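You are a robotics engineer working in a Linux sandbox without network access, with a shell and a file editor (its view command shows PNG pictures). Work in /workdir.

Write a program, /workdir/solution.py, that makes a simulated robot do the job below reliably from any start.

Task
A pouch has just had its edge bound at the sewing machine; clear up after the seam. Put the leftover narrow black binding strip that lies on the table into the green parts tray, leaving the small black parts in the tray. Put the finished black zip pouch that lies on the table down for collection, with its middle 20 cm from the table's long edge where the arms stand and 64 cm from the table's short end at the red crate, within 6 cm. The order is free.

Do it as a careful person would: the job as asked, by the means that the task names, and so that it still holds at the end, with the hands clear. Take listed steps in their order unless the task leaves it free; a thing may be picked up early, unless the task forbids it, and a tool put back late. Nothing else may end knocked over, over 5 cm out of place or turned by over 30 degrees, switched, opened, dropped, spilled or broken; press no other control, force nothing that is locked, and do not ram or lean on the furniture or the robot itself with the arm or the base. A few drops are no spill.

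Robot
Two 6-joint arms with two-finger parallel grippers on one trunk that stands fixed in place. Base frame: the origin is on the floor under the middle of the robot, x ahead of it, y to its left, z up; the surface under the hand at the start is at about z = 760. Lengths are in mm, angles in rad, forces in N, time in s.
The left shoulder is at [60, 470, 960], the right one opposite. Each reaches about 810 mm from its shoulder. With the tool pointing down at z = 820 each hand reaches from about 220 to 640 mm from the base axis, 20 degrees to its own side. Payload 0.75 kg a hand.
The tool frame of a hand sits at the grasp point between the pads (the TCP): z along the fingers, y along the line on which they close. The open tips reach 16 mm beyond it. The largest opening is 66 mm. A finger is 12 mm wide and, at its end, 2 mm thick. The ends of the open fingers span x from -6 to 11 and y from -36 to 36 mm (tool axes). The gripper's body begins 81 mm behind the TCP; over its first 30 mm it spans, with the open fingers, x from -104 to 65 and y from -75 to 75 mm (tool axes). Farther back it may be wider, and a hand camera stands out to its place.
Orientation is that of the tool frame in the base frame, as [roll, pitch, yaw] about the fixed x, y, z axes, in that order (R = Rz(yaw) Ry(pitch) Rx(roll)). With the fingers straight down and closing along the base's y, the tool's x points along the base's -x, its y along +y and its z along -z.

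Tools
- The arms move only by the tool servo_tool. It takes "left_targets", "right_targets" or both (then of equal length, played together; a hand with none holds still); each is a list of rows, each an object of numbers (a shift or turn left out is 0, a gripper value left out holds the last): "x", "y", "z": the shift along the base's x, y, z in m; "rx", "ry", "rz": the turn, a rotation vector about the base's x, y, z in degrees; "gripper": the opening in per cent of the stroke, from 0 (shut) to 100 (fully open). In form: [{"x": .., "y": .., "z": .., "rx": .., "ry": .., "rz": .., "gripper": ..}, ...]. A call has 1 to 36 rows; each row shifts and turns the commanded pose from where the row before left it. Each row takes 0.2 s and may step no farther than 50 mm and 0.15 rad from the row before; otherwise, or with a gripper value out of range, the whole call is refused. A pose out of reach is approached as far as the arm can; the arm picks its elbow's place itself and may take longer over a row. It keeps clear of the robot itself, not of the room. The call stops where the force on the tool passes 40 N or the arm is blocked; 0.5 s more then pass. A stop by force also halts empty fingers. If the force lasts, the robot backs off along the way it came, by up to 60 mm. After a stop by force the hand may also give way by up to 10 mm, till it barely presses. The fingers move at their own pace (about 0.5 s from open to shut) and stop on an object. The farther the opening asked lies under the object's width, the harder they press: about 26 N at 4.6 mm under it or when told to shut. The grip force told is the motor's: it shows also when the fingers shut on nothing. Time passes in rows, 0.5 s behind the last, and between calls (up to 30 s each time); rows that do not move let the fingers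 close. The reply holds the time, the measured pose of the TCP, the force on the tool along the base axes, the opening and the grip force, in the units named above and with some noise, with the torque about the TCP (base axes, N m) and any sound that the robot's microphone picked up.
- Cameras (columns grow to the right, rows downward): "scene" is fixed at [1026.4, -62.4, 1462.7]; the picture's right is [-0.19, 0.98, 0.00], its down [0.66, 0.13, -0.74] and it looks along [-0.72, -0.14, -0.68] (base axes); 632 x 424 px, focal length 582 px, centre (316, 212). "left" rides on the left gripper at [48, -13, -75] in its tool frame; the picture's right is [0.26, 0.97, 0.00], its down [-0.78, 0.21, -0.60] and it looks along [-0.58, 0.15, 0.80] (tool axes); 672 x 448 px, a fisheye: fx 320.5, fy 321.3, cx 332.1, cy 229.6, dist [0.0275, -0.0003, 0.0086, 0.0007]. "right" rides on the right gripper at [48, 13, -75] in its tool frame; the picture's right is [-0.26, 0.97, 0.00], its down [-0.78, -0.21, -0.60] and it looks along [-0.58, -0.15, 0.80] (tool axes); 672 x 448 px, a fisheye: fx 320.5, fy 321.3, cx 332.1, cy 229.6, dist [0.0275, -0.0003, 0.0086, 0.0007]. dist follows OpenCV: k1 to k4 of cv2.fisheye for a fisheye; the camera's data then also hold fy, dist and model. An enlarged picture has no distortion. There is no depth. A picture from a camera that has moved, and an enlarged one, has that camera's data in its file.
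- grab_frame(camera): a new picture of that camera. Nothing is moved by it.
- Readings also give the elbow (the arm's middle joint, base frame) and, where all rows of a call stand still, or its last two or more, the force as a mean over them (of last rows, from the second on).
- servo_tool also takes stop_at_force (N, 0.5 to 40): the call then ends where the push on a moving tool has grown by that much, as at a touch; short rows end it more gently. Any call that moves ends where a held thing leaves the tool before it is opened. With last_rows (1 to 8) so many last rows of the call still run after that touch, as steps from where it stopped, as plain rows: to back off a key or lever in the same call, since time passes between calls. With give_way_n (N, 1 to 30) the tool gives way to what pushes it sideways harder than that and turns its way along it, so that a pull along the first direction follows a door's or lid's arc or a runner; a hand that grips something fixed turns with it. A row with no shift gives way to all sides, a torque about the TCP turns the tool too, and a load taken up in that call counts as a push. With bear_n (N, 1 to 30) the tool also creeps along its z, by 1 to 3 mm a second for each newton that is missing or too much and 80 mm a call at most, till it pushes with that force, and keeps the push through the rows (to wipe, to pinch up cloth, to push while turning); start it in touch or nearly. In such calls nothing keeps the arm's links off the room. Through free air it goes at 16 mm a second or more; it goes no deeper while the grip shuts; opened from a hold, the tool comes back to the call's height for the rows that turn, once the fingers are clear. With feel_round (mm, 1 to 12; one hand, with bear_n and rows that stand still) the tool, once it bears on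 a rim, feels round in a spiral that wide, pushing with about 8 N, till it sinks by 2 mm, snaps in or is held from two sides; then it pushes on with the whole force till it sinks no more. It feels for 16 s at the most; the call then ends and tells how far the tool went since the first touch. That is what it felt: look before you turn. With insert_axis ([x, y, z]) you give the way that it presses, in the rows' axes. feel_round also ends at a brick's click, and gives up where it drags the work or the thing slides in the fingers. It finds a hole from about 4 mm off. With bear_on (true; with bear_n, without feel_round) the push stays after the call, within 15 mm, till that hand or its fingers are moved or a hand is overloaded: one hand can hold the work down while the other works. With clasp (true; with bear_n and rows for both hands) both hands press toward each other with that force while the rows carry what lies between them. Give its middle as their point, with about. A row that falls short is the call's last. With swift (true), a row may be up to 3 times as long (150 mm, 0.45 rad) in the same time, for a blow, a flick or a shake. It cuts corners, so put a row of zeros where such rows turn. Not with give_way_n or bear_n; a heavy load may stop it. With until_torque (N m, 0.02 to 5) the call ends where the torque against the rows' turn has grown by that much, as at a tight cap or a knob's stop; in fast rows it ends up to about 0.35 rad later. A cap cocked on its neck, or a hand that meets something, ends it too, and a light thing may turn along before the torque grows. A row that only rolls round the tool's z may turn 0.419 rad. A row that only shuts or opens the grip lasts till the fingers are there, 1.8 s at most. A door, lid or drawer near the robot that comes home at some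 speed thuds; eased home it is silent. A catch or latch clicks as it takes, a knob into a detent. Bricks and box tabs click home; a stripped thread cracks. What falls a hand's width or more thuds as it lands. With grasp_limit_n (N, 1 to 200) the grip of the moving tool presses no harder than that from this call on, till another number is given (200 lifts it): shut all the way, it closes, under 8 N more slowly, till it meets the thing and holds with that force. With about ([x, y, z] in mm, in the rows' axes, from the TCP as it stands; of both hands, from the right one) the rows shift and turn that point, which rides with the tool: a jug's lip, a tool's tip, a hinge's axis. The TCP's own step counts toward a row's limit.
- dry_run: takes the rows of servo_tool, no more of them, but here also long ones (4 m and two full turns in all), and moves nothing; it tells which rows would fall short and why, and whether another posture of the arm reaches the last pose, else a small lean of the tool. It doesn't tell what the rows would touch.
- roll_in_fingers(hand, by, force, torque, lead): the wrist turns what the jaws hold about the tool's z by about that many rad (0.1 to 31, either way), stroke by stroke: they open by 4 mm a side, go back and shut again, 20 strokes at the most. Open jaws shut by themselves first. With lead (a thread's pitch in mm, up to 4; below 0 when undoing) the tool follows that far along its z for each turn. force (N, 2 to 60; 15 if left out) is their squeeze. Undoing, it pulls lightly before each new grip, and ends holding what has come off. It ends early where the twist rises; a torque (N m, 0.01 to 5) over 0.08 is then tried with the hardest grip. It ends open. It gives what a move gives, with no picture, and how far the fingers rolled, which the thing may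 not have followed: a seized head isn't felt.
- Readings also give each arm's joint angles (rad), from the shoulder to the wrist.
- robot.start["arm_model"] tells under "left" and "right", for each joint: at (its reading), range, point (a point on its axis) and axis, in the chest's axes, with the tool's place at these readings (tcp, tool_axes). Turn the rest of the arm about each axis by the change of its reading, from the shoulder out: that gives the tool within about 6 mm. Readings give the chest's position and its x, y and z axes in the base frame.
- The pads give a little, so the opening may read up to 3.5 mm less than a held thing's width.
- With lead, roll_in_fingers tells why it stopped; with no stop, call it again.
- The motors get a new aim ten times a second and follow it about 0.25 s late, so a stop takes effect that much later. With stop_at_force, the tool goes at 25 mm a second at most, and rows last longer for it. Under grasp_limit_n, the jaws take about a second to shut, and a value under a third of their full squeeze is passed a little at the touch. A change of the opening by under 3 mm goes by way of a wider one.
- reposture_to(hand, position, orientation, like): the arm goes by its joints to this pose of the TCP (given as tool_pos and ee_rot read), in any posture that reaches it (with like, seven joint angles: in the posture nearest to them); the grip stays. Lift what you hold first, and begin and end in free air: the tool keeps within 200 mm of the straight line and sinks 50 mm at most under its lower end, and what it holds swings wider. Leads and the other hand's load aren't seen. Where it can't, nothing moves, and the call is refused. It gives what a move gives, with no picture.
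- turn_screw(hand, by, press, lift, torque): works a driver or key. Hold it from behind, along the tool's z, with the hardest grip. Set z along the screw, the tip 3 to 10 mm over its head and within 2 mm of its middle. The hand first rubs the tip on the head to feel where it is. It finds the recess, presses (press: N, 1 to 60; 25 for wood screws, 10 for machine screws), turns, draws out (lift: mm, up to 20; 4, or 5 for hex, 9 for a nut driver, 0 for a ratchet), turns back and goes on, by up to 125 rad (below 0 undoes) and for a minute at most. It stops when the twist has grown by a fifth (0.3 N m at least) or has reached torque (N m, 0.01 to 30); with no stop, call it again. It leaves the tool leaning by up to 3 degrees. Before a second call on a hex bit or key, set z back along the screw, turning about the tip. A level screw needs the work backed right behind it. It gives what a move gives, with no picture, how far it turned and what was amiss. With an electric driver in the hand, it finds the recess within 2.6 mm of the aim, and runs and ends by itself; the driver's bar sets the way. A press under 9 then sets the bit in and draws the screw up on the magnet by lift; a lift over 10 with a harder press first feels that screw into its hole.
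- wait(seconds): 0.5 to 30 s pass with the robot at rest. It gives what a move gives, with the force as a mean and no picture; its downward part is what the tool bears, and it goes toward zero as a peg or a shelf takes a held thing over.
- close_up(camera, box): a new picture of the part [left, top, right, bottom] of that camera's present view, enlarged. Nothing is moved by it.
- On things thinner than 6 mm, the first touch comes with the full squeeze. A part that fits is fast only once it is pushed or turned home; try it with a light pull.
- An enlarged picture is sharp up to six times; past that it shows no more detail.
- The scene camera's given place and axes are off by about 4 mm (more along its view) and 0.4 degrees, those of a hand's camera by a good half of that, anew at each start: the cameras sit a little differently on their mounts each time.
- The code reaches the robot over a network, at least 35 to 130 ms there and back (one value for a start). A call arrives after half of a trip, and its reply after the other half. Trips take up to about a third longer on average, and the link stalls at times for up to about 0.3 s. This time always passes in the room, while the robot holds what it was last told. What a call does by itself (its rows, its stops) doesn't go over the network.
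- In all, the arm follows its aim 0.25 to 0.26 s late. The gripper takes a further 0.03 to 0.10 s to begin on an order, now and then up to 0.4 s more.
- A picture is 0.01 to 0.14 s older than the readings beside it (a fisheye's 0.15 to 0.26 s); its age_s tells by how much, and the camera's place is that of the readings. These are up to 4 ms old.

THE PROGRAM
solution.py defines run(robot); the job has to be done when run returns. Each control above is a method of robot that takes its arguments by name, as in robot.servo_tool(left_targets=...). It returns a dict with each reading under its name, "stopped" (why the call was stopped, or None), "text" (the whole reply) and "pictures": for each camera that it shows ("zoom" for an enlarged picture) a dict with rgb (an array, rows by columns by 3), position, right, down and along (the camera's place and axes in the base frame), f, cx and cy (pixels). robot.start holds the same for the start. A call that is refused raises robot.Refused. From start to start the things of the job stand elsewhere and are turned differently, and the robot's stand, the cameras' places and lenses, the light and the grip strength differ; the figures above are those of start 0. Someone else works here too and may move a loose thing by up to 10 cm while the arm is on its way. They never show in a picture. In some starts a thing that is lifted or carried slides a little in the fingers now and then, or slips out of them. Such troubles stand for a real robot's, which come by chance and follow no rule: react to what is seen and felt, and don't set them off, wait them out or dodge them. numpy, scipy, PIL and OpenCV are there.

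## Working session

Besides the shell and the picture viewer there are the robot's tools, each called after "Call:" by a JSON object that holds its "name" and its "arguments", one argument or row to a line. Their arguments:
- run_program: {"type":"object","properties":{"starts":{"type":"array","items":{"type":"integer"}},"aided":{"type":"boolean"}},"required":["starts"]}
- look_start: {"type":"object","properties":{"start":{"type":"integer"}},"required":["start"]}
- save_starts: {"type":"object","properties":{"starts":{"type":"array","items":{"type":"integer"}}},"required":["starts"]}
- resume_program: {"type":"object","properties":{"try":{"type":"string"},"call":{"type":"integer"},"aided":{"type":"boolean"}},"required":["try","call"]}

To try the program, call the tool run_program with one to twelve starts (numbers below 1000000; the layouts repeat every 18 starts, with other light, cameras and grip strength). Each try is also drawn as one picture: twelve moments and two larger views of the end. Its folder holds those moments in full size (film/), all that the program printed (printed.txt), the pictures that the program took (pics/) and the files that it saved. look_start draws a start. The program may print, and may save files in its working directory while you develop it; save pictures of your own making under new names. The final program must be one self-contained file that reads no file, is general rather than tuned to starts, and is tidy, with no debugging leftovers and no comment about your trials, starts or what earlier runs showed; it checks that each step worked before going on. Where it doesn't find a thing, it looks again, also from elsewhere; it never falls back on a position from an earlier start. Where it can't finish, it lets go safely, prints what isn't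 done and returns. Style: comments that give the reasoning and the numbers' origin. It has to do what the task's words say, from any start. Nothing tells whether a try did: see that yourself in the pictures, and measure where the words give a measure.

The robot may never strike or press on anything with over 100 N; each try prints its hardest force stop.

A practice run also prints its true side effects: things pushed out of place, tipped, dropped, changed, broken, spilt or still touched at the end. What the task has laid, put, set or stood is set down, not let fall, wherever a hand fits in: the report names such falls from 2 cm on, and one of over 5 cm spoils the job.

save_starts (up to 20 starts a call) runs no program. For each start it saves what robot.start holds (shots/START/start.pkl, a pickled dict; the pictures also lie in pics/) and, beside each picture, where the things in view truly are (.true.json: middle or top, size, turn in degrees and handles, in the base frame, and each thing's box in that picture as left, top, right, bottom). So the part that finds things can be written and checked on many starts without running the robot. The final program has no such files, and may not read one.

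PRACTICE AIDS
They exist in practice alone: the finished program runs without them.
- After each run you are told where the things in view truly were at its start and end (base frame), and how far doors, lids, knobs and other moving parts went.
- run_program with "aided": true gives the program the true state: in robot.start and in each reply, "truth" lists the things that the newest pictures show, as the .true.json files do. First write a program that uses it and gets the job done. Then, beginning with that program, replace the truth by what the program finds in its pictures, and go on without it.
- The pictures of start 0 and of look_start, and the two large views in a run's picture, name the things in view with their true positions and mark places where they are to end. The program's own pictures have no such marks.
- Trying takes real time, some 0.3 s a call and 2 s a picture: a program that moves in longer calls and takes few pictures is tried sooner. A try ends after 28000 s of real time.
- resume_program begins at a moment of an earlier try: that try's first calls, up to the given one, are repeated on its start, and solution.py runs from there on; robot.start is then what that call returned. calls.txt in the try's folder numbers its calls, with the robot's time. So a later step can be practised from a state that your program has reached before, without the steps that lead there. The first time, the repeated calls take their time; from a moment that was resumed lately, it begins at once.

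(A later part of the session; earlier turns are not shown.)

Call:
{"name": "run_program", "arguments": {
  "starts": [0,10,13],
  "aided": true
}}

```text
start 0: the program ran to its end; ended at 193 s after 136 calls; force stops 0; side effects: none; picture: runs/006_start0/film.png
truly, at the start (base frame, mm): binding strip at the needle middle [498.0, -119.0, 761.0]; green parts tray middle [451.0, 47.0, 775.0], turned 8.0 degrees; pouch at the needle middle [570.0, -440.0, 766.0]; table back strip top [382.0, -130.0, 760.0], turned 90.0 degrees; black strap slider middle [418.0, 69.0, 766.0], turned 119.0 degrees; black strap slider middle [425.0, 17.0, 766.0], turned 8.0 degrees; black strap slider middle [467.0, 76.0, 766.0], turned 156.0 degrees; black strap slider middle [474.0, 24.0, 766.0], turned 45.0 degrees; black strap slider middle [517.0, 82.0, 766.0], turned -167.0 degrees; black strap slider middle [524.0, 31.0, 766.0], turned 82.0 degrees; presser foot lifter middle [765.0, -205.0, 902.0], turned to 84.5 degrees (shut 0.0, open 85.0); hand brush middle [428.0, 309.0, 799.0], turned 90.0 degrees; foot pressure knob middle [828.0, -189.0, 1048.0], turned to 0.0 degrees (shut -180.0, open 180.0)
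truly, at the end (base frame, mm): binding strip at the needle middle [405.0, -123.0, 763.0]; green parts tray middle [451.0, 47.0, 775.0], turned 8.0 degrees; pouch at the needle middle [570.0, -440.0, 766.0]; table back strip top [382.0, -130.0, 760.0], turned 90.0 degrees; black strap slider middle [425.0, 17.0, 766.0], turned 8.0 degrees; black strap slider middle [474.0, 24.0, 766.0], turned 45.0 degrees; black strap slider middle [418.0, 69.0, 766.0], turned 119.0 degrees; black strap slider middle [524.0, 31.0, 766.0], turned 82.0 degrees; black strap slider middle [467.0, 76.0, 766.0], turned 156.0 degrees; black strap slider middle [517.0, 82.0, 766.0], turned -167.0 degrees; hand brush middle [428.0, 309.0, 799.0], turned 90.0 degrees; presser foot lifter middle [765.0, -205.0, 902.0], turned to 84.5 degrees (shut 0.0, open 85.0); red thread cone middle [610.0, 365.0, 890.0], turned 90.0 degrees; presser foot middle [836.0, -187.0, 804.0], slid to 11.7 (shut 0.0, open 14.0)
truly, parts that move: presser foot lifter turns from 0 (shut) to 85 (open) degrees: 84.5 at the start, 84.5 to 84.5 on the way, 84.5 at the end; foot pressure knob turns from -180 (shut) to 180 (open) degrees: 0 at the start, 0 to 0 on the way, 0 at the end; bobbin winder latch turns from -35 (shut) to 10 (open) degrees: -35 at the start, -35 to -35 on the way, -35 at the end; bobbin winder spindle turns from 0 (shut) to 360 (open) degrees: 0 at the start, 0 to 0 on the way, 0 at the end; presser foot slides from 0 (shut) to 14 (open) mm: 11.7 at the start, 11.7 to 11.7 on the way, 11.7 at the end; bobbin cover plate slides from 0 (shut) to 58 (open) mm: 0 at the start, 0 to 0 on the way, 0 at the end; needle bar slides from -1 (shut) to 34 (open) mm: 0 at the start, 0 to 0 on the way, 0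 at the end

start 10: the program ran to its end; ended at 188 s after 133 calls; force stops 0; side effects: none; picture: runs/006_start10/film.png
truly, at the start (base frame, mm): binding strip at the needle middle [498.0, -119.0, 761.0]; green parts tray middle [432.0, 68.0, 775.0], turned -106.0 degrees; pouch at the needle middle [570.0, -440.0, 766.0]; table back strip top [382.0, -130.0, 760.0], turned 90.0 degrees; black strap slider middle [388.0, 8.0, 766.0], turned -32.0 degrees; black strap slider middle [401.0, 56.0, 766.0], turned -69.0 degrees; black strap slider middle [415.0, 104.0, 766.0], turned -106.0 degrees; black strap slider middle [437.0, -6.0, 766.0], turned 79.0 degrees; black strap slider middle [451.0, 42.0, 766.0], turned 42.0 degrees; black strap slider middle [465.0, 90.0, 766.0], turned 5.0 degrees; hand brush middle [305.0, 309.0, 799.0], turned 90.0 degrees; presser foot lifter middle [765.0, -205.0, 902.0], turned to 84.5 degrees (shut 0.0, open 85.0)
truly, at the end (base frame, mm): binding strip at the needle middle [468.0, -119.0, 763.0]; green parts tray middle [432.0, 68.0, 775.0], turned -106.0 degrees; pouch at the needle middle [437.0, -374.0, 765.0]; table back strip top [382.0, -130.0, 760.0], turned 90.0 degrees; black strap slider middle [437.0, -6.0, 766.0], turned 79.0 degrees; black strap slider middle [388.0, 8.0, 766.0], turned -32.0 degrees; black strap slider middle [451.0, 42.0, 766.0], turned 42.0 degrees; black strap slider middle [401.0, 56.0, 766.0], turned -69.0 degrees; black strap slider middle [465.0, 90.0, 766.0], turned 5.0 degrees; black strap slider middle [415.0, 104.0, 766.0], turned -106.0 degrees; hand brush middle [305.0, 309.0, 799.0], turned 90.0 degrees; presser foot lifter middle [765.0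, -205.0, 902.0], turned to 84.5 degrees (shut 0.0, open 85.0); presser foot middle [836.0, -187.0, 804.0], slid to 11.7 (shut 0.0, open 14.0); red thread cone middle [610.0, 365.0, 890.0], turned 90.0 degrees; bobbin cover plate middle [851.0, -237.0, 759.0], slid to 0.0 (shut 0.0, open 58.0); needle lamp switch middle [850.0, 18.0, 1015.0], turned to -40.0 degrees (shut -40.0, open 40.0)
truly, parts that move: presser foot lifter turns from 0 (shut) to 85 (open) degrees: 84.5 at the start, 84.5 to 84.5 on the way, 84.5 at the end; bobbin winder latch turns from -35 (shut) to 10 (open) degrees: -35 at the start, -35 to -35 on the way, -35 at the end; bobbin winder spindle turns from 0 (shut) to 360 (open) degrees: 0 at the start, 0 to 0 on the way, 0 at the end; foot pressure knob turns from -180 (shut) to 180 (open) degrees: 0 at the start, 0 to 0 on the way, 0 at the end; presser foot slides from 0 (shut) to 14 (open) mm: 11.7 at the start, 11.7 to 11.7 on the way, 11.7 at the end; bobbin cover plate slides from 0 (shut) to 58 (open) mm: 0 at the start, 0 to 0 on the way, 0 at the end; needle bar slides from -1 (shut) to 34 (open) mm: 0 at the start, 0 to 0 on the way, 0 at the end; needle lamp switch turns from -40 (shut) to 40 (open) degrees: -40 at the start, -40 to -40 on the way, -40 at the end

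start 13: the program crashed; ended at 137 s after 100 calls; force stops 0; side effects: none; picture: runs/006_start13/film.png
truly, at the start (base frame, mm): binding strip at the needle middle [548.0, -119.0, 761.0]; green parts tray middle [381.0, 73.0, 775.0], turned -2.0 degrees; pouch at the needle middle [620.0, -440.0, 766.0]; table back strip top [432.0, -130.0, 760.0], turned 90.0 degrees; black strap slider middle [350.0, 48.0, 766.0], turned -2.0 degrees; black strap slider middle [352.0, 100.0, 766.0], turned 109.0 degrees; black strap slider middle [400.0, 46.0, 766.0], turned 35.0 degrees; black strap slider middle [402.0, 98.0, 766.0], turned 146.0 degrees; black strap slider middle [450.0, 45.0, 766.0], turned 72.0 degrees; black strap slider middle [452.0, 97.0, 766.0], turned -177.0 degrees; hand brush middle [432.0, 353.0, 799.0], turned 90.0 degrees; red thread cone middle [660.0, 365.0, 890.0], turned 90.0 degrees; presser foot lifter middle [815.0, -205.0, 902.0], turned to 84.5 degrees (shut 0.0, open 85.0)
truly, at the end (base frame, mm): binding strip at the needle middle [489.0, -139.0, 763.0]; green parts tray middle [381.0, 73.0, 775.0], turned -2.0 degrees; pouch at the needle middle [608.0, -437.0, 766.0]; table back strip top [432.0, -130.0, 760.0], turned 90.0 degrees; black strap slider middle [450.0, 45.0, 766.0], turned 72.0 degrees; black strap slider middle [400.0, 46.0, 766.0], turned 35.0 degrees; black strap slider middle [452.0, 97.0, 766.0], turned -177.0 degrees; black strap slider middle [350.0, 48.0, 766.0], turned -2.0 degrees; black strap slider middle [402.0, 98.0, 766.0], turned 146.0 degrees; black strap slider middle [352.0, 100.0, 766.0], turned 109.0 degrees; presser foot lifter middle [815.0, -205.0, 902.0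], turned to 84.5 degrees (shut 0.0, open 85.0); hand brush middle [432.0, 353.0, 799.0], turned 90.0 degrees; presser foot middle [886.0, -187.0, 804.0], slid to 11.7 (shut 0.0, open 14.0); needle bar middle [901.0, -187.0, 846.0], slid to 0.0 (shut -1.0, open 34.0); bobbin cover plate middle [901.0, -237.0, 759.0], slid to 0.0 (shut 0.0, open 58.0); red thread cone middle [660.0, 365.0, 890.0], turned 90.0 degrees
truly, parts that move: presser foot lifter turns from 0 (shut) to 85 (open) degrees: 84.5 at the start, 84.5 to 84.5 on the way, 84.5 at the end; foot pressure knob turns from -180 (shut) to 180 (open) degrees: 0 at the start, 0 to 0 on the way, 0 at the end; presser foot slides from 0 (shut) to 14 (open) mm: 11.7 at the start, 11.7 to 11.7 on the way, 11.7 at the end; bobbin cover plate slides from 0 (shut) to 58 (open) mm: 0 at the start, 0 to 0 on the way, 0 at the end; needle bar slides from -1 (shut) to 34 (open) mm: 0 at the start, 0 to 0 on the way, 0 at the end
Traceback (most recent call last):
  File "solution.py", line 553, in run
    try: _run(_Spy(robot))
         ~~~~^^^^^^^^^^^^^
  File "solution.py", line 520, in run
    a.move(at(strip.centre,772),R,step=10,within=2.5)
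    ~~~~~~^^^^^^^^^^^^^^^^^^^^^^^^^^^^^^^^^^^^^^^^^^^
  File "solution.py", line 484, in move
    raise Trouble(f"the {self.side} hand does not get to {np.round(tips)}")
<run_path>.Trouble: the right hand does not get to [ 548. -113.  772.]
```

```bash
cd /workdir; for d in runs/006*; do echo $d; cat $d/notes.txt; done
```

```text
runs/006_start0
[10] guess [ 658.  -121.5] -1
[10] table [ 646.3 -126.3] 0.4 tray [447.3  47.8] 8.1 [ 0.4 -0.1  0.  -1.1 -0.5 -0.5 -2.3  0.3  1.3]
[10] strip [ 499.3 -119.2] -5.0 [187.5  22. ] True
[12] look [ 496.  -115.7] -5.0 [196.4  22. ] True true [498.0, -119.0, 761.0] 762.0
[22] PINCH 15 A touch [-0.3  0.8  2.4] slid [5.4 3.5 0.5] open 2.1 2.1 near [-87.5 -15.6 -16.7] far [ 67.8  21.4 -61.2] twist 13.4
[33] look [ 471.4 -122.9] 13.5 [193.2  22. ] True true [472.0, -122.0, 763.0] 770.0
[44] PINCH 15 B touch [0.5 0.3 2.2] slid [2.6 1.3 0.6] open 2.3 2.3 near [-95.4 -11.1 -19.3] far [ 64.7  49.9 -39.8] twist 20.9
[54] look [ 441. -130.] 16.9 [192.6  22. ] True true [441.0, -128.0, 763.0] 771.0
[67] PINCH 0 B touch [-0.3 -0.6  5.1] slid [ 1.4  1.9 -0.1] open 1.7 1.7 near [-91.1 -13.2 -23.9] far [ 68.4  31.1 -53.9] twist 15.5
[77] look [ 413.8 -142.5] 15.3 [194.  22.] True true [413.0, -141.0, 763.0] 771.0
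[89] PINCH 25 B touch [ 0.3 -0.4  4.1] slid [ 2.8 -0.8  0.1] open 1.7 1.6 near [-93.7 -11.3 -24.2] far [ 68.5  37.5 -45.7] twist 16.7
[99] look [ 406.9 -133.9] 15.2 [193.5  22. ] True true [409.0, -133.0, 763.0] 771.0
[109] PINCH 0 C touch [ 0.3 -0.4 -0.7] slid [-0.3  0.5 -0. ] open 1.6 1.6 near [-86.4 -16.1 -18. ] far [ 71.3  30.9 -46.5] twist 16.6
[118] look [ 407.9 -129.1] 12.2 [193.7  22. ] True true [407.0, -128.0, 763.0] 771.0
[129] PINCH 15 C touch [-0.1  0.1  2.2] slid [-0.  -0.2 -0.1] open 1.9 1.9 near [-90.9  -4.1 -24.5] far [ 69.5  31.  -47. ] twist 12.3
runs/006_start10
[10] guess [640. -70.] 0
[10] table [ 646.  -130.2] 0.1 tray [429.   65.7] 73.9 [ 1.3 -0.2  0.3 -3.7 -0.7 -1.5  0.5 -1.   1.4]
[10] strip [ 499.1 -122.5] -5.1 [188.6  22. ] True
[12] look [ 497.2 -122.2] -5.3 [198.1  22. ] True true [498.0, -119.0, 761.0] 762.0
[25] PINCH 15 A touch [-1.   0.8  6.3] slid [ 2.8  1.8 -3.3] open 0.0 0.0 near [-103.8  -10.1  -88.6] far [ 96.8   3.7 -89.6] twist 3.9
[35] look [ 471.3 -460.8] 93.1 [173.3  22. ] False true [494.0, -123.0, 761.0] 762.0
[44] PINCH 15 B touch [1.7 0.7 2.7] slid [2.1 0.1 0.6] open 4.2 4.2 near [-348.3   40.1  -88.4] far [-326.3   39.1  -88.4] twist -2.7
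[54] look [ 484.9 -121.3] 1.0 [66.4 22. ] False true [494.0, -123.0, 761.0] 762.0
[64] PINCH 0 B touch [ 0.1 -0.1 -0.5] slid [ 1.4  2.1 -0. ] open 1.7 1.7 near [-80.7  10.2 -21.3] far [ 81.8  13.1 -48.8] twist 1.0
[74] look [ 468.2 -132.7] -1.0 [194.2  22. ] True true [468.0, -126.0, 763.0] 770.0
[85] PINCH 25 B touch [-0.   1.2  3.4] slid [1.6 0.5 0. ] open 1.9 1.9 near [-93.   -1.6 -23.1] far [ 75.2  43.9 -32.1] twist 15.1
[94] look [ 465.4 -131.2] 12.0 [194.7  22. ] True true [467.0, -125.0, 763.0] 770.0
[104] PINCH 0 C touch [ 0.6 -1.6 -0.4] slid [ 0.3 -0.3  0. ] open 2.0 2.0 near [-90.4  -0.2 -17.2] far [ 78.8  30.4 -35.7] twist 10.2
[114] look [ 465.5 -129.7] 7.2 [194.2  22. ] True true [467.0, -122.0, 763.0] 771.0
[125] PINCH 15 C touch [-0.3  0.5  1.8] slid [ 0.5 -1.3  0.3] open 2.1 2.1 near [-88.5   5.5 -23.6] far [ 83.8  21.  -39.1] twist 5.1
runs/006_start13
[10] guess [ 693.3 -146.5] -3
[10] table [ 696.4 -126.2] 0.2 tray [377.7  75.2] 178.8 [ 0.7 -0.2  0.  -2.6 -0.2 -2.4  1.   0.8  0.7]
[10] strip [ 543.6 -117.1] -5.9 [193.4  22. ] True
[12] look [ 548.2 -117.9] -5.0 [196.2  22. ] True true [548.0, -119.0, 761.0] 762.0
[23] PINCH 15 A touch [-0.1 -0.1  4.2] slid [2.5 1.8 1. ] open 0.0 0.0 near [-104.6   -9.1  -89.3] far [ 96.4   0.2 -90.3] twist 2.6
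[33] look [ 536.6 -118.9] -4.5 [200.3  22. ] True true [545.0, -119.0, 761.0] 762.0
[43] PINCH 15 B touch [0.7 0.6 4.1] slid [1.4 0.8 0.1] open 1.7 1.7 near [-84.2  -7.6 -19.9] far [ 74.9  23.6 -58.9] twist 11.1
[54] look [ 516.9 -128.9] 12.7 [193.9  22. ] True true [517.0, -129.0, 763.0] 770.0
[64] PINCH 0 B touch [-0.2  0.   2.2] slid [ 1.8  1.4 -0.2] open 1.4 1.2 near [-93.   -8.2 -23.7] far [ 75.7  28.9 -36.7] twist 12.4
[74] look [ 520.7 -478.6] 94.7 [140.8  22. ] False true [490.0, -139.0, 763.0] 771.0
[83] PINCH 25 B touch [-0.5 -1.1  5.9] slid [2.2 0.7 0.1] open 0.0 0.0 near [-355.5   94.2  -90.1] far [-331.5 -101.   -90.1] twist -83.0
[92] look [ 547.6 -113.2] 15.2 [78.8 22. ] False true [490.0, -139.0, 763.0] 771.0
```

```bash
cd /workdir; cat > showlog.py <<'E'
import pickle,sys,numpy as np
d,a,b=sys.argv[1],int(sys.argv[2]),int(sys.argv[3]); h=sys.argv[4] if len(sys.argv)>4 else 'right'
L=pickle.load(open(d+'/log.pkl','rb'))
for i in range(a,min(b+1,len(L))):
    n,k,r=L[i]
    if h+'_tool_pos' not in r: print(i,n,k); continue
    rows=k.get(h+'_targets',[]); s=np.round([1000*sum(x.get(c,0) for x in rows) for c in 'xyz'],1)
    print(i,len(rows),s,{a:b for a,b in k.items() if 'targets' not in a},r['time_s'],r[h+'_tool_pos'],np.round(np.degrees(r[h+'_ee_rot']),1),'F',r[h+'_contact_force'],'T',r[h+'_ft_torque'],r[h+'_opening'],(r['stopped'] or '')[:18])
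E
python3 showlog.py runs/006_start0 16 19; python3 showlog.py runs/006_start10 17 22; python3 showlog.py runs/006_start13 17 20;  python3 showlog.py runs/006_start13 38 40
```

```text
16 3 [ -0.3   0.2 -29.7] {} 34.3 [490.0, -117.1, 789.8] [179.6  14.2 173.3] F [4.0, 5.0, 5.4] T [-0.41, 0.23, -0.03] 36.0 
17 1 [-1.5 -1.1 -3.2] {} 35.2 [488.7, -117.6, 786.1] [179.5  14.2 173.4] F [5.5, 5.3, 4.5] T [-0.31, 0.3, -0.05] 36.0 
18 6 [  0.   0. -30.] {'stop_at_force': 6} 36.7 [488.1, -117.6, 777.0] [179.3  14.2 173.3] F [8.3, 8.6, 2.2] T [-0.11, 0.04, -0.07] 36.7 stopped in row 4 (
19 5 [0. 0. 0.] {'bear_n': 5} 39.3 [493.3, -114.3, 777.4] [178.6  15.  173.3] F [-14.3, -11.3, 11.0] T [-0.22, 0.23, -0.1] 2.1 
17 1 [-2.7 -1.6 -4.7] {} 36.4 [492.9, -125.7, 784.2] [178.5  12.  169.7] F [-10.2, -10.8, 3.9] T [0.36, -0.23, 0.03] 36.1 
18 1 [-0.1  1.3  2.7] {} 37.2 [492.7, -125.7, 784.1] [178.5  12.  169.7] F [-1.0, -1.6, 2.3] T [0.0, -0.15, 0.08] 36.1 
19 1 [0.1 1.2 2.8] {} 38.0 [491.5, -125.3, 782.4] [178.4  11.9 169.8] F [10.3, 8.9, -0.5] T [-0.35, 0.21, -0.03] 36.1 
20 1 [1.4 0.9 4.6] {} 38.8 [489.8, -126.4, 780.3] [178.5  11.6 169.7] F [-7.8, -7.8, -3.2] T [0.25, -0.32, 0.1] 36.1 
21 6 [  0.   0. -30.] {'stop_at_force': 6} 40.2 [492.0, -123.8, 781.3] [177.7  12.1 169.7] F [-5.4, -4.8, 0.6] T [0.25, -0.3, 0.07] 36.1 stopped in row 4 (
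22 5 [0. 0. 0.] {'bear_n': 5} 42.0 [494.7, -122.3, 777.9] [177.3  12.6 169.6] F [-14.9, -11.8, 6.9] T [-0.3, 0.28, -0.07] 0.0 
17 1 [-1.   0.1 -4.3] {} 31.2 [541.5, -121.3, 780.0] [178.1  12.9 170.5] F [-18.1, -15.1, 3.8] T [0.17, -0.39, 0.07] 35.9 
18 1 [1.6 1.7 4.9] {} 31.9 [543.0, -120.2, 784.2] [178.2  12.9 170.6] F [-19.6, -16.2, 2.8] T [0.17, -0.37, 0.08] 35.9 
19 6 [  0.   0. -30.] {'stop_at_force': 6} 33.3 [543.2, -119.6, 777.2] [178.3  12.8 170.8] F [3.8, 2.3, -0.8] T [0.3, -0.29, 0.08] 35.7 stopped in row 4 (
20 5 [0. 0. 0.] {'bear_n': 5} 35.0 [545.6, -117.8, 778.2] [178.1  13.1 170.7] F [-17.6, -13.7, 7.7] T [-0.18, 0.38, -0.07] 0.0 
38 1 [-2.8 -0.7 -5.6] {} 56.2 [532.9, -120.4, 785.3] [177.9  13.  170.8] F [0.9, 0.0, 4.0] T [-0.17, 0.04, 0.06] 35.8 
39 6 [  0.   0. -30.] {'stop_at_force': 6} 57.7 [532.3, -120.2, 777.1] [177.9  13.  170.8] F [-6.7, -5.8, 1.2] T [0.31, -0.24, 0.11] 36.0 stopped in row 5 (
40 5 [ 0.  0. -8.] {} 59.6 [533.6, -119.5, 777.2] [177.6  13.3 170.8] F [-13.3, -12.1, 4.4] T [0.0, 0.15, -0.07] 1.7 
```

```bash
cd /workdir && ls && cat part1.py
```

```text
dbg.py
exp3.py
exp_base.py
fit2.pkl
fit2.py
fit3.py
fitcam.py
geo.py
mont.py
part1.py
part2.py
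pics
reach.py
runs
shots
showlog.py
solution.py
start0
t_cal.py
t_cls.py
v
"""Clear up after the seam: the binding strip into the green tray, the pouch to its collection place.

The hands are read some degrees and millimetres wrong, so the program first surveys the table and
the tray with all cameras and works out each arm's error. After that, every step is: look, act,
check, and try again from a fresh look if the check fails. Lengths are in mm, angles in degrees.
"""
import itertools
from dataclasses import dataclass

import cv2
import numpy as np
from scipy import ndimage
from scipy.optimize import least_squares
from scipy.spatial.transform import Rotation

# From the task and the robot's description.
TABLE_Z = 760.0
POUCH_PLACE = np.array([200.0, 640.0])  # from the near long edge and from the end at the crate
PLACE_TOLERANCE = 60.0
TIP = 16.0                              # the fingertips lie this far beyond the TCP
FULL_OPENING = 66.0

# Sizes of the things, as measured in top-down views.
TABLE_SIZE = np.array([800.0, 1420.0])
FREE_DEPTH = 490.0                      # the machine's bed begins this far from the near edge
TRAY_SIZE = np.array([200.0, 120.0])
RIM_Z = TABLE_Z + 30.0
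STRIP_SIZE = np.array([200.0, 22.0])
POUCH_AREA = 220.0 * 190.0

UNSEEN, OTHER, WHITE, BLACK, GREEN, RED = range(6)
UP = np.array([0.0, 0.0, 1.0])


class Trouble(Exception):
    """A step cannot be finished."""


def unit(v):
    return v / np.linalg.norm(v, axis=-1, keepdims=True)


def direction(heading):
    return np.array([np.cos(np.radians(heading)), np.sin(np.radians(heading))])


def heading_of(v):
    return np.degrees(np.arctan2(v[1], v[0]))


def wrap(angle, period=360.0):
    return (angle + period / 2) % period - period / 2


def at(xy, z):
    xy = np.asarray(xy, float)
    return np.concatenate([xy, np.broadcast_to(z, xy.shape[:-1])[..., None]], axis=-1)


def turn(vector):
    return Rotation.from_rotvec(vector, degrees=True).as_matrix()


@dataclass
class Box:
    """An upright box: the table top (no height), the tray or the strip."""
    centre: np.ndarray
    heading: float
    size: np.ndarray
    top: float = TABLE_Z

    @property
    def axes(self):
        return np.array([direction(self.heading), direction(self.heading + 90)])

    def local(self, xy):
        return (xy - self.centre) @ self.axes.T

    def outside(self, xy):
        """How far points lie outside the outline; negative inside."""
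        return (np.abs(self.local(xy)) - self.size / 2).max(axis=-1)

    def moved(self, by):
        return Box(self.centre + by[:2], self.heading + by[2], self.size, self.top)


# ---------------------------------------------------------------------------------------------
# Pictures
# ---------------------------------------------------------------------------------------------

class View:
    """A picture, its camera's pose and a colour class for each pixel."""

    def __init__(self, picture):
        self.rgb = picture["rgb"]
        self.position = np.array(picture["position"], float)
        self.axes = np.array([picture[k] for k in ("right", "down", "along")], float)
        self.told = self.position, self.axes
        self.pivot, self.error_effect = self.position, np.eye(6)
        self.focal = np.array([picture["f"], picture.get("fy", picture["f"])])
        self.middle = np.array([picture["cx"], picture["cy"]])
        self.fisheye = picture["dist"] if picture.get("model") == "fisheye" else None
        self.classes = self._classify()

    def correct(self, error):
        """Put the camera where it is if its mount, or the arm that carries it, has this error."""
        effect = self.error_effect @ error
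        rotation = turn(effect[:3])
        self.position = self.pivot + rotation @ (self.told[0] - self.pivot) + effect[3:]
        self.axes = self.told[1] @ rotation.T

    def _distort(self, angle):
        return angle * (1 + sum(k * angle ** (2 * i + 2) for i, k in enumerate(self.fisheye)))

    def project(self, points):
        local = (points - self.position) @ self.axes.T
        radius = np.hypot(local[..., 0], local[..., 1]) + 1e-9
        angle = np.minimum(np.arctan2(radius, local[..., 2]), 1.5)
        scaled = np.tan(angle) if self.fisheye is None else self._distort(angle)
        return self.middle + self.focal * local[..., :2] * (scaled / radius)[..., None]

    def rays(self, pixels):
        """Unit rays in the camera's own axes."""
        flat = (pixels - self.middle) / self.focal
        radius = np.linalg.norm(flat, axis=-1) + 1e-9
        if self.fisheye is None:
            angle = np.arctan(radius)
        else:
            angles = np.linspace(0, 1.5, 300)
            angle = np.interp(radius, self._distort(angles), angles)
        return at(flat * (np.sin(angle) / radius)[..., None], np.cos(angle))

    def hit(self, rays, z):
        """Where rays of this camera meet the level z; those that miss it end far away."""
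        rays = rays @ self.axes
        length = (self.position[2] - z) / np.maximum(-rays[..., 2], 1e-3)
        return self.position[:2] + rays[..., :2] * length[..., None]

    def sample(self, pixels, image=None):
        image = self.classes if image is None else image
        column, row = np.moveaxis(np.round(pixels).astype(int), -1, 0)
        height, width = image.shape
        inside = (column >= 0) & (column < width) & (row >= 0) & (row < height)
        return np.where(inside, image[row.clip(0, height - 1), column.clip(0, width - 1)], UNSEEN)

    def top_down(self, xy, z=TABLE_Z):
        return self.sample(self.project(at(xy, z)))

    def _classify(self):
        """Colours are taken relative to the white table, which cancels light and colour cast."""
        smooth = cv2.GaussianBlur(self.rgb.astype(np.float32), (0, 0), 0.7)
        rays = self.rays(np.dstack(np.meshgrid(*map(np.arange, smooth.shape[1::-1]))))
        ground = self.hit(rays, TABLE_Z)
        ahead = (np.abs(ground - [550, -100]) < [300, 650]).all(axis=-1)
        near = smooth[ahead] if ahead.sum() > 1000 else smooth.reshape(-1, 3)
        pale = near.min(axis=1)
        white = np.median(near[pale >= 0.6 * np.percentile(pale, 98)], axis=0)
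        red, green, blue = np.moveaxis(smooth / np.maximum(white, 1), -1, 0)
        self.paleness = np.minimum(np.minimum(red, green), blue)
        # The table in shadow keeps over a third of its brightness, black cloth stays under that.
        # On the tray, green leads the other channels by 15 to 50 %, in shadow as in glare.
        classes = np.full(red.shape, OTHER, np.uint8)
        classes[self.paleness > 0.5] = WHITE
        classes[np.maximum(np.maximum(red, green), blue) < 0.36] = BLACK
        classes[green - np.maximum(red, blue) > 0.12 * green + 0.012] = GREEN
        classes[red - np.maximum(green, blue) > 0.4 * red + 0.05] = RED
        if self.fisheye is not None:  # the lens's circle ends 63 degrees off its axis
            classes[rays[..., 2] < np.cos(np.radians(61))] = UNSEEN
        return classes

    def edges(self, dark_classes):
        """Edges between white and these classes: rays, and unit steps from them to the white side."""
        pale = cv2.GaussianBlur(self.paleness, (0, 0), 0.8)
        slope = np.dstack([cv2.Sobel(pale, -1, 1, 0), cv2.Sobel(pale, -1, 0, 1)])
        scaled = (slope * 1000).astype(np.int16)
        crest = cv2.Canny(scaled[..., 0].copy(), scaled[..., 1].copy(), 200, 350, L2gradient=True)
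        pixels = np.argwhere(crest)[:, ::-1]
        across = unit(slope[pixels[:, 1], pixels[:, 0]])
        keep = (np.isin(self.sample(pixels + 3 * across), [WHITE, OTHER])
                & np.isin(self.sample(pixels - 3 * across), dark_classes))
        pixels, across = pixels[keep], across[keep]
        rays = self.rays(pixels)
        return rays, unit(np.cross(rays, self.rays(pixels + across[:, ::-1] * [1, -1])))


class Outline:
    """The edge pixels of one picture that may belong to a box's outline."""

    def __init__(self, view, white_inside):
        self.view, self.sign = view, -1 if white_inside else 1
        self.rays, self.to_white = view.edges([BLACK, RED, OTHER] if white_inside else [GREEN])
        self.used = self.side = np.zeros(0, int)

    def _sides(self, box):
        """For each side: the height of its visible edge, and the plane through it and the camera."""
        outward = np.vstack([box.axes, -box.axes])
        middles = box.centre + outward * np.tile(box.size / 2, 2)[:, None]
        # A wall that faces the camera shows its foot as the outline, the others their rim.
        facing = ((self.view.position[:2] - middles) * outward).sum(axis=1) > 0
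        heights = np.where(facing, TABLE_Z, box.top)
        along = np.cross(UP, at(outward, 0.0))
        planes = unit(np.cross(at(middles, heights) - self.view.position, along))
        return heights, self.sign * planes @ self.view.axes.T

    def match(self, box, gate):
        """Pick the pixels that run along a side, within gate degrees of it."""
        used, side = [], []
        for k, (z, plane) in enumerate(zip(*self._sides(box))):
            along = box.local(self.view.hit(self.rays, z))[:, 1 - k % 2]
            good = np.flatnonzero((np.abs(self.rays @ plane) < np.radians(gate))
                                  & (self.to_white @ plane > np.cos(np.radians(10 + gate)))
                                  & (np.abs(along) < box.size[1 - k % 2] / 2 + 5 * gate - 10))
            good = good[np.argsort(along[good])][::5]
            used.append(good)
            side.append(np.full(len(good), k))
        self.used, self.side = np.concatenate(used), np.concatenate(side)

    def misfit(self, box):
        """Angles in degrees between the matched pixels and their sides."""
        return np.degrees((self.rays[self.used] * self._sides(box)[1][self.side]).sum(axis=1))

    def support(self):
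        return np.bincount(self.side, minlength=4)


def grid(low, high, step):
    return np.stack(np.meshgrid(*[np.arange(a, b, step) for a, b in zip(low, high)],
                                indexing="ij"), axis=-1)
```

```bash
cd /workdir && cat part2.py
```

```text
def guess_table(views):
    """A first table outline, from the longest edges that face the robot and its right."""
    points, normals = [], []
    for view in views:
        rays, to_white = view.edges([BLACK, RED])
        ground = view.hit(rays, TABLE_Z)
        level = np.cross(np.cross(UP, to_white @ view.axes), UP)[:, :2]
        near = (np.abs(ground - [550, -300]) < [450, 800]).all(axis=1)
        points.append(ground[near])
        normals.append(unit(level[near]))
    points, normals = np.concatenate(points), np.concatenate(normals)

    def longest(normal):
        """The length and the offset of the longest line whose white side lies in that direction."""
        keep = normals @ direction(normal) > np.cos(np.radians(8))
        cell = 20.0
        cells = np.unique(np.round(points[keep] @ Box(0, normal, 0).axes.T / cell), axis=0)
        offsets, counts = np.unique(cells[:, 0], return_counts=True)
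        return max(zip(counts * cell, offsets * cell), default=(0, 0))

    heading = max(range(-20, 21), key=lambda h: longest(h)[0] + longest(h + 90)[0])
    (edge_length, edge), (end_length, end) = longest(heading), longest(heading + 90)
    if min(edge_length, end_length) < 200:
        return None
    return Box(([edge, end] + TABLE_SIZE / 2) @ Box(0, heading, 0).axes, heading, TABLE_SIZE)


def guess_tray(views):
    """The place where the tray's rectangle covers the most green and the least bare table."""
    step = 4.0
    xy = grid([100, -800], [900, 700], step)
    seen = [view.top_down(xy, (TABLE_Z + RIM_Z) / 2) for view in views]
    evidence = np.sum([(c == GREEN) * 1.0 - (c == WHITE) for c in seen], axis=0).astype(np.float32)
    offsets = grid([-120, -120], [121, 121], step)
    best, tray = 0.2 * TRAY_SIZE.prod() / step ** 2, None
    for heading in range(0, 180, 4):
        shape = Box(np.zeros(2), heading, TRAY_SIZE).outside(offsets) < 0
        score = cv2.filter2D(evidence, -1, shape.astype(np.float32), borderType=cv2.BORDER_CONSTANT)
        if score.max() > best:
            best = score.max()
            tray = Box(xy.reshape(-1, 2)[score.argmax()], heading, TRAY_SIZE, RIM_Z)
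    return tray


def fit_outlines(boxes, outlines, spreads, gates):
    """Adjust boxes, and the errors of cameras, till the outlines in the pictures fit.

    outlines: (index of the box, Outline, name of the camera). spreads: for each camera to be
    calibrated, the usual size of its error terms. Returns the boxes and the errors.
    """
    scale = np.concatenate([np.tile([60.0, 60.0, 20.0], len(boxes)), *spreads.values()])
    cuts = np.cumsum([3] * len(boxes) + [len(s) for s in spreads.values()])[:-1]

    def apply(x):
        parts = np.split(x * scale, cuts)
        errors = dict(zip(spreads, parts[len(boxes):]))
        for _, outline, camera in outlines:
            if camera in errors:
                outline.view.correct(errors[camera])
        return [box.moved(by) for box, by in zip(boxes, parts)], errors

    def residuals(x, gate):
        moved, _ = apply(x)
        misfit = np.concatenate([outline.misfit(moved[k]) for k, outline, _ in outlines])
        # Cauchy's loss ignores stray edges; the divisor allows for the play in the joints, which
        # shifts all the pixels of one picture alike.
        robust = np.sign(misfit) * gate / 4 * np.sqrt(np.log1p((4 * misfit / gate) ** 2))
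        return np.concatenate([robust / max(0.5, gate / 3), x])

    x = np.zeros(len(scale))
    for gate in gates:
        moved, _ = apply(x)
        for k, outline, _ in outlines:
            outline.match(moved[k], gate)
        x = least_squares(residuals, x, args=(gate,), max_nfev=15).x
    return apply(x)


def find_tray(views):
    """The tray, if enough of a long and of a short side show to fix its place."""
    tray = guess_tray(views)
    if tray is None:
        return None
    outlines = [(0, Outline(view, white_inside=False), None) for view in views]
    (tray,), _ = fit_outlines([tray], outlines, {}, gates=(4, 2, 1))
    support = sum(outline.support() for _, outline, _ in outlines)
    return tray if min(support[0] + support[2], support[1] + support[3]) >= 4 else None


@dataclass
class Patch:
    """A black patch on the table."""
    points: np.ndarray
    area: float
    width: float   # of the largest circle in it
    whole: bool    # bare table shows nearly all round it


def black_patches(views, table, tray):
    """What is black on the table. Bare table in any view wins, which removes the black arms."""
    step = 2.0
    xy = grid(table.centre - TABLE_SIZE / 2 - 100, table.centre + TABLE_SIZE / 2 + 100, step)
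    seen = np.array([view.top_down(xy) for view in views])
    bare = np.isin(seen, [WHITE, OTHER]).any(axis=0)
    depth = table.local(xy)[..., 0] + TABLE_SIZE[0] / 2
    black = ((seen == BLACK).any(axis=0) & ~bare & (table.outside(xy) < -8) & (depth < FREE_DEPTH)
             & (tray.outside(xy) > 2))
    # Opening drops hairlines; filling takes in the pouch's pale label.
    labels, _ = ndimage.label(ndimage.binary_fill_holes(ndimage.binary_opening(black)))
    patches = []
    for k in np.flatnonzero(np.bincount(labels.ravel())[1:] * step ** 2 > 800) + 1:
        mask = (labels == k).astype(np.uint8)
        ring = cv2.dilate(mask, np.ones((5, 5))) > cv2.dilate(mask, np.ones((3, 3)))
        width = 2 * step * cv2.distanceTransform(mask, cv2.DIST_L2, 5).max()
        patches.append(Patch(xy[mask > 0], mask.sum() * step ** 2, width, bare[ring].mean() > 0.93))
    return patches


def long_axis(points):
    """The heading along which points spread most, and their ends along it."""
    along = np.linalg.svd(points - points.mean(axis=0), full_matrices=False)[2][0]
    return heading_of(along), np.percentile(points @ along, [0.3, 99.7])


def find_strip(patches):
    """The longest narrow patch, as a box laid along its middle part, and whether all of it shows."""
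    narrow = [p for p in patches if 12 < p.width < 45 and np.ptp(long_axis(p.points)[1]) > 60]
    if not narrow:
        return None, False
    patch = max(narrow, key=lambda p: p.area)
    heading, ends = long_axis(patch.points)
    middle = patch.points[np.abs(patch.points @ direction(heading) - ends.mean()) < 40]
    strip = Box(middle.mean(axis=0), long_axis(middle)[0], np.array([np.ptp(ends), STRIP_SIZE[1]]))
    return strip, patch.whole and patch.area > 0.55 * STRIP_SIZE.prod()


def find_pouch(patches):
    """The hull of the largest broad patch, and whether all of it shows."""
    broad = [p for p in patches if p.width > 45 and p.area > 0.15 * POUCH_AREA]
    if not broad:
        return None, False
    patch = max(broad, key=lambda p: p.area)
    hull = cv2.convexHull(patch.points.astype(np.float32))
    return hull[:, 0], patch.whole and 0.5 < cv2.contourArea(hull) / POUCH_AREA < 1.5


def centroid(polygon):
    moments = cv2.moments(polygon)
    return np.array([moments["m10"], moments["m01"]]) / moments["m00"]


# ---------------------------------------------------------------------------------------------
# Arms
# ---------------------------------------------------------------------------------------------

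# Usual errors: an arm's six joint readings (degrees) and its tool's place (mm), as fitted to
# pictures of known edges; the scene camera's turn and place, from the robot's description.
ARM_SPREAD = np.array([1.0, 0.8, 0.9, 2.8, 1.6, 2.6, 4.0, 4.0, 4.0])
SCENE_SPREAD = np.array([0.3, 0.3, 0.3, 4.0, 4.0, 4.0])


def attitude(heading, lean=0.0, side_lean=0.0):
    """Tool axes: fingers down, closing across the heading, tips leaning along it and to its left."""
    return (Rotation.from_euler("ZXY", [heading, side_lean, -lean], degrees=True).as_matrix()
            @ np.diag([-1.0, 1.0, -1.0]))


class Arm:
    """One arm, moved by the true place of its fingertips."""

    def __init__(self, robot, side, readings):
        self.robot, self.side, self.readings = robot, side, readings
        self.model = robot.start["arm_model"][side]
        self.chest = np.array(robot.start["chest position"])
        self.shoulder = self.chest + self.model["point"][1]
        self.error = np.zeros(len(ARM_SPREAD))
        self.fingers = None  # where the open fingers cover the hand camera's picture

    def read(self, name):
        return np.array(self.readings[f"{self.side}_{name}"])

    def error_effect(self):
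        """The matrix from the error terms to the tool's turn and shift in the present posture."""
        tcp, rotation, shift, columns = self.read("tool_pos"), np.eye(3), self.chest, []
        for now, then, point, axis in zip(self.read("joint angles"), self.model["at"],
                                          np.array(self.model["point"]), self.model["axis"]):
            if not np.any(axis):
                continue
            lever = tcp - (rotation @ point + shift)
            columns.append(np.append(rotation @ axis, np.radians(np.cross(rotation @ axis, lever))))
            step = turn(np.degrees(now - then) * np.array(axis))
            rotation, shift = rotation @ step, shift + rotation @ (point - step @ point)
        tool = Rotation.from_euler("xyz", self.read("ee_rot")).as_matrix()
        return np.hstack([np.transpose(columns), np.vstack([np.zeros((3, 3)), tool])])

    def pose(self):
        """The fingertips' true place and the tool's true axes."""
        effect = self.error_effect() @ self.error
        axes = turn(effect[:3]) @ Rotation.from_euler("xyz", self.read("ee_rot")).as_matrix()
        return self.read("tool_pos") + effect[3:] + TIP * axes[:, 2], axes

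    def view(self, picture):
        view = View(picture)
        view.pivot, view.error_effect = self.read("tool_pos"), self.error_effect()
        view.correct(self.error)
        if self.fingers is not None and self.read("opening") > FULL_OPENING - 3:
            view.classes[self.fingers] = UNSEEN
        return view

    def learn_fingers(self, views):
        """The fingers are what stays dark in all pictures, from the fingertips' row on."""
        tips, axes = self.pose()
        ends = tips + np.outer([-1, 1], axes[:, 1]) * FULL_OPENING / 2 + 12 * axes[:, 0]
        dark = np.all([np.isin(view.classes, [BLACK, OTHER, UNSEEN]) for view in views], axis=0)
        dark[:int(views[-1].project(ends)[:, 1].min())] = False
        self.fingers = ndimage.binary_dilation(ndimage.binary_opening(dark, iterations=1),
                                               iterations=5)
        for view in views:
            view.classes[self.fingers] = UNSEEN

    def look(self):
        return self.view(self.robot.grab_frame(camera=self.side)["pictures"][self.side])

    def servo(self, rows, **options):
        """Play rows; returns why they were stopped, if they were."""
        try:
            reply = self.robot.servo_tool(**{f"{self.side}_targets": rows}, **options)
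        except self.robot.Refused as reason:
            raise Trouble(f"a move was refused: {reason}")
        self.readings.update(reply)
        return reply["stopped"]

    def glide(self, shift, rotation=(0, 0, 0), step=30.0, **options):
        """Shift and turn the commanded pose evenly, by step mm or 6 degrees a row at most."""
        count = int(np.ceil(max(np.linalg.norm(shift) / step, np.linalg.norm(rotation) / 6, 1)))
        values = np.append(np.divide(shift, 1000), rotation) / count
        row = dict(zip(("x", "y", "z", "rx", "ry", "rz"), values.tolist()))
        for done in range(0, count, 36):
            stopped = self.servo([row] * min(36, count - done), **options)
            if stopped:
                return stopped
        return None

    def move(self, tips, axes=None, step=30.0, within=10.0):
        """Bring the fingertips there. Friction holds the arm short, so the rest is asked again."""
        axes = self.pose()[1] if axes is None else axes
        for _ in range(5):
            now, now_axes = self.pose()
            rotation = Rotation.from_matrix(axes @ now_axes.T).as_rotvec(degrees=True)
            if np.linalg.norm(tips - now) < within and np.linalg.norm(rotation) < 0.4 * within + 0.5:
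                return
            self.glide(tips - now - TIP * (axes - now_axes)[:, 2], rotation, step)
        if np.linalg.norm(tips - self.pose()[0]) > within + 8:
            raise Trouble(f"the {self.side} hand does not get to {np.round(tips)}")

    def open_to(self, opening):
        self.servo([{"gripper": 100 * opening / FULL_OPENING}, {"x": 0.0}])
```

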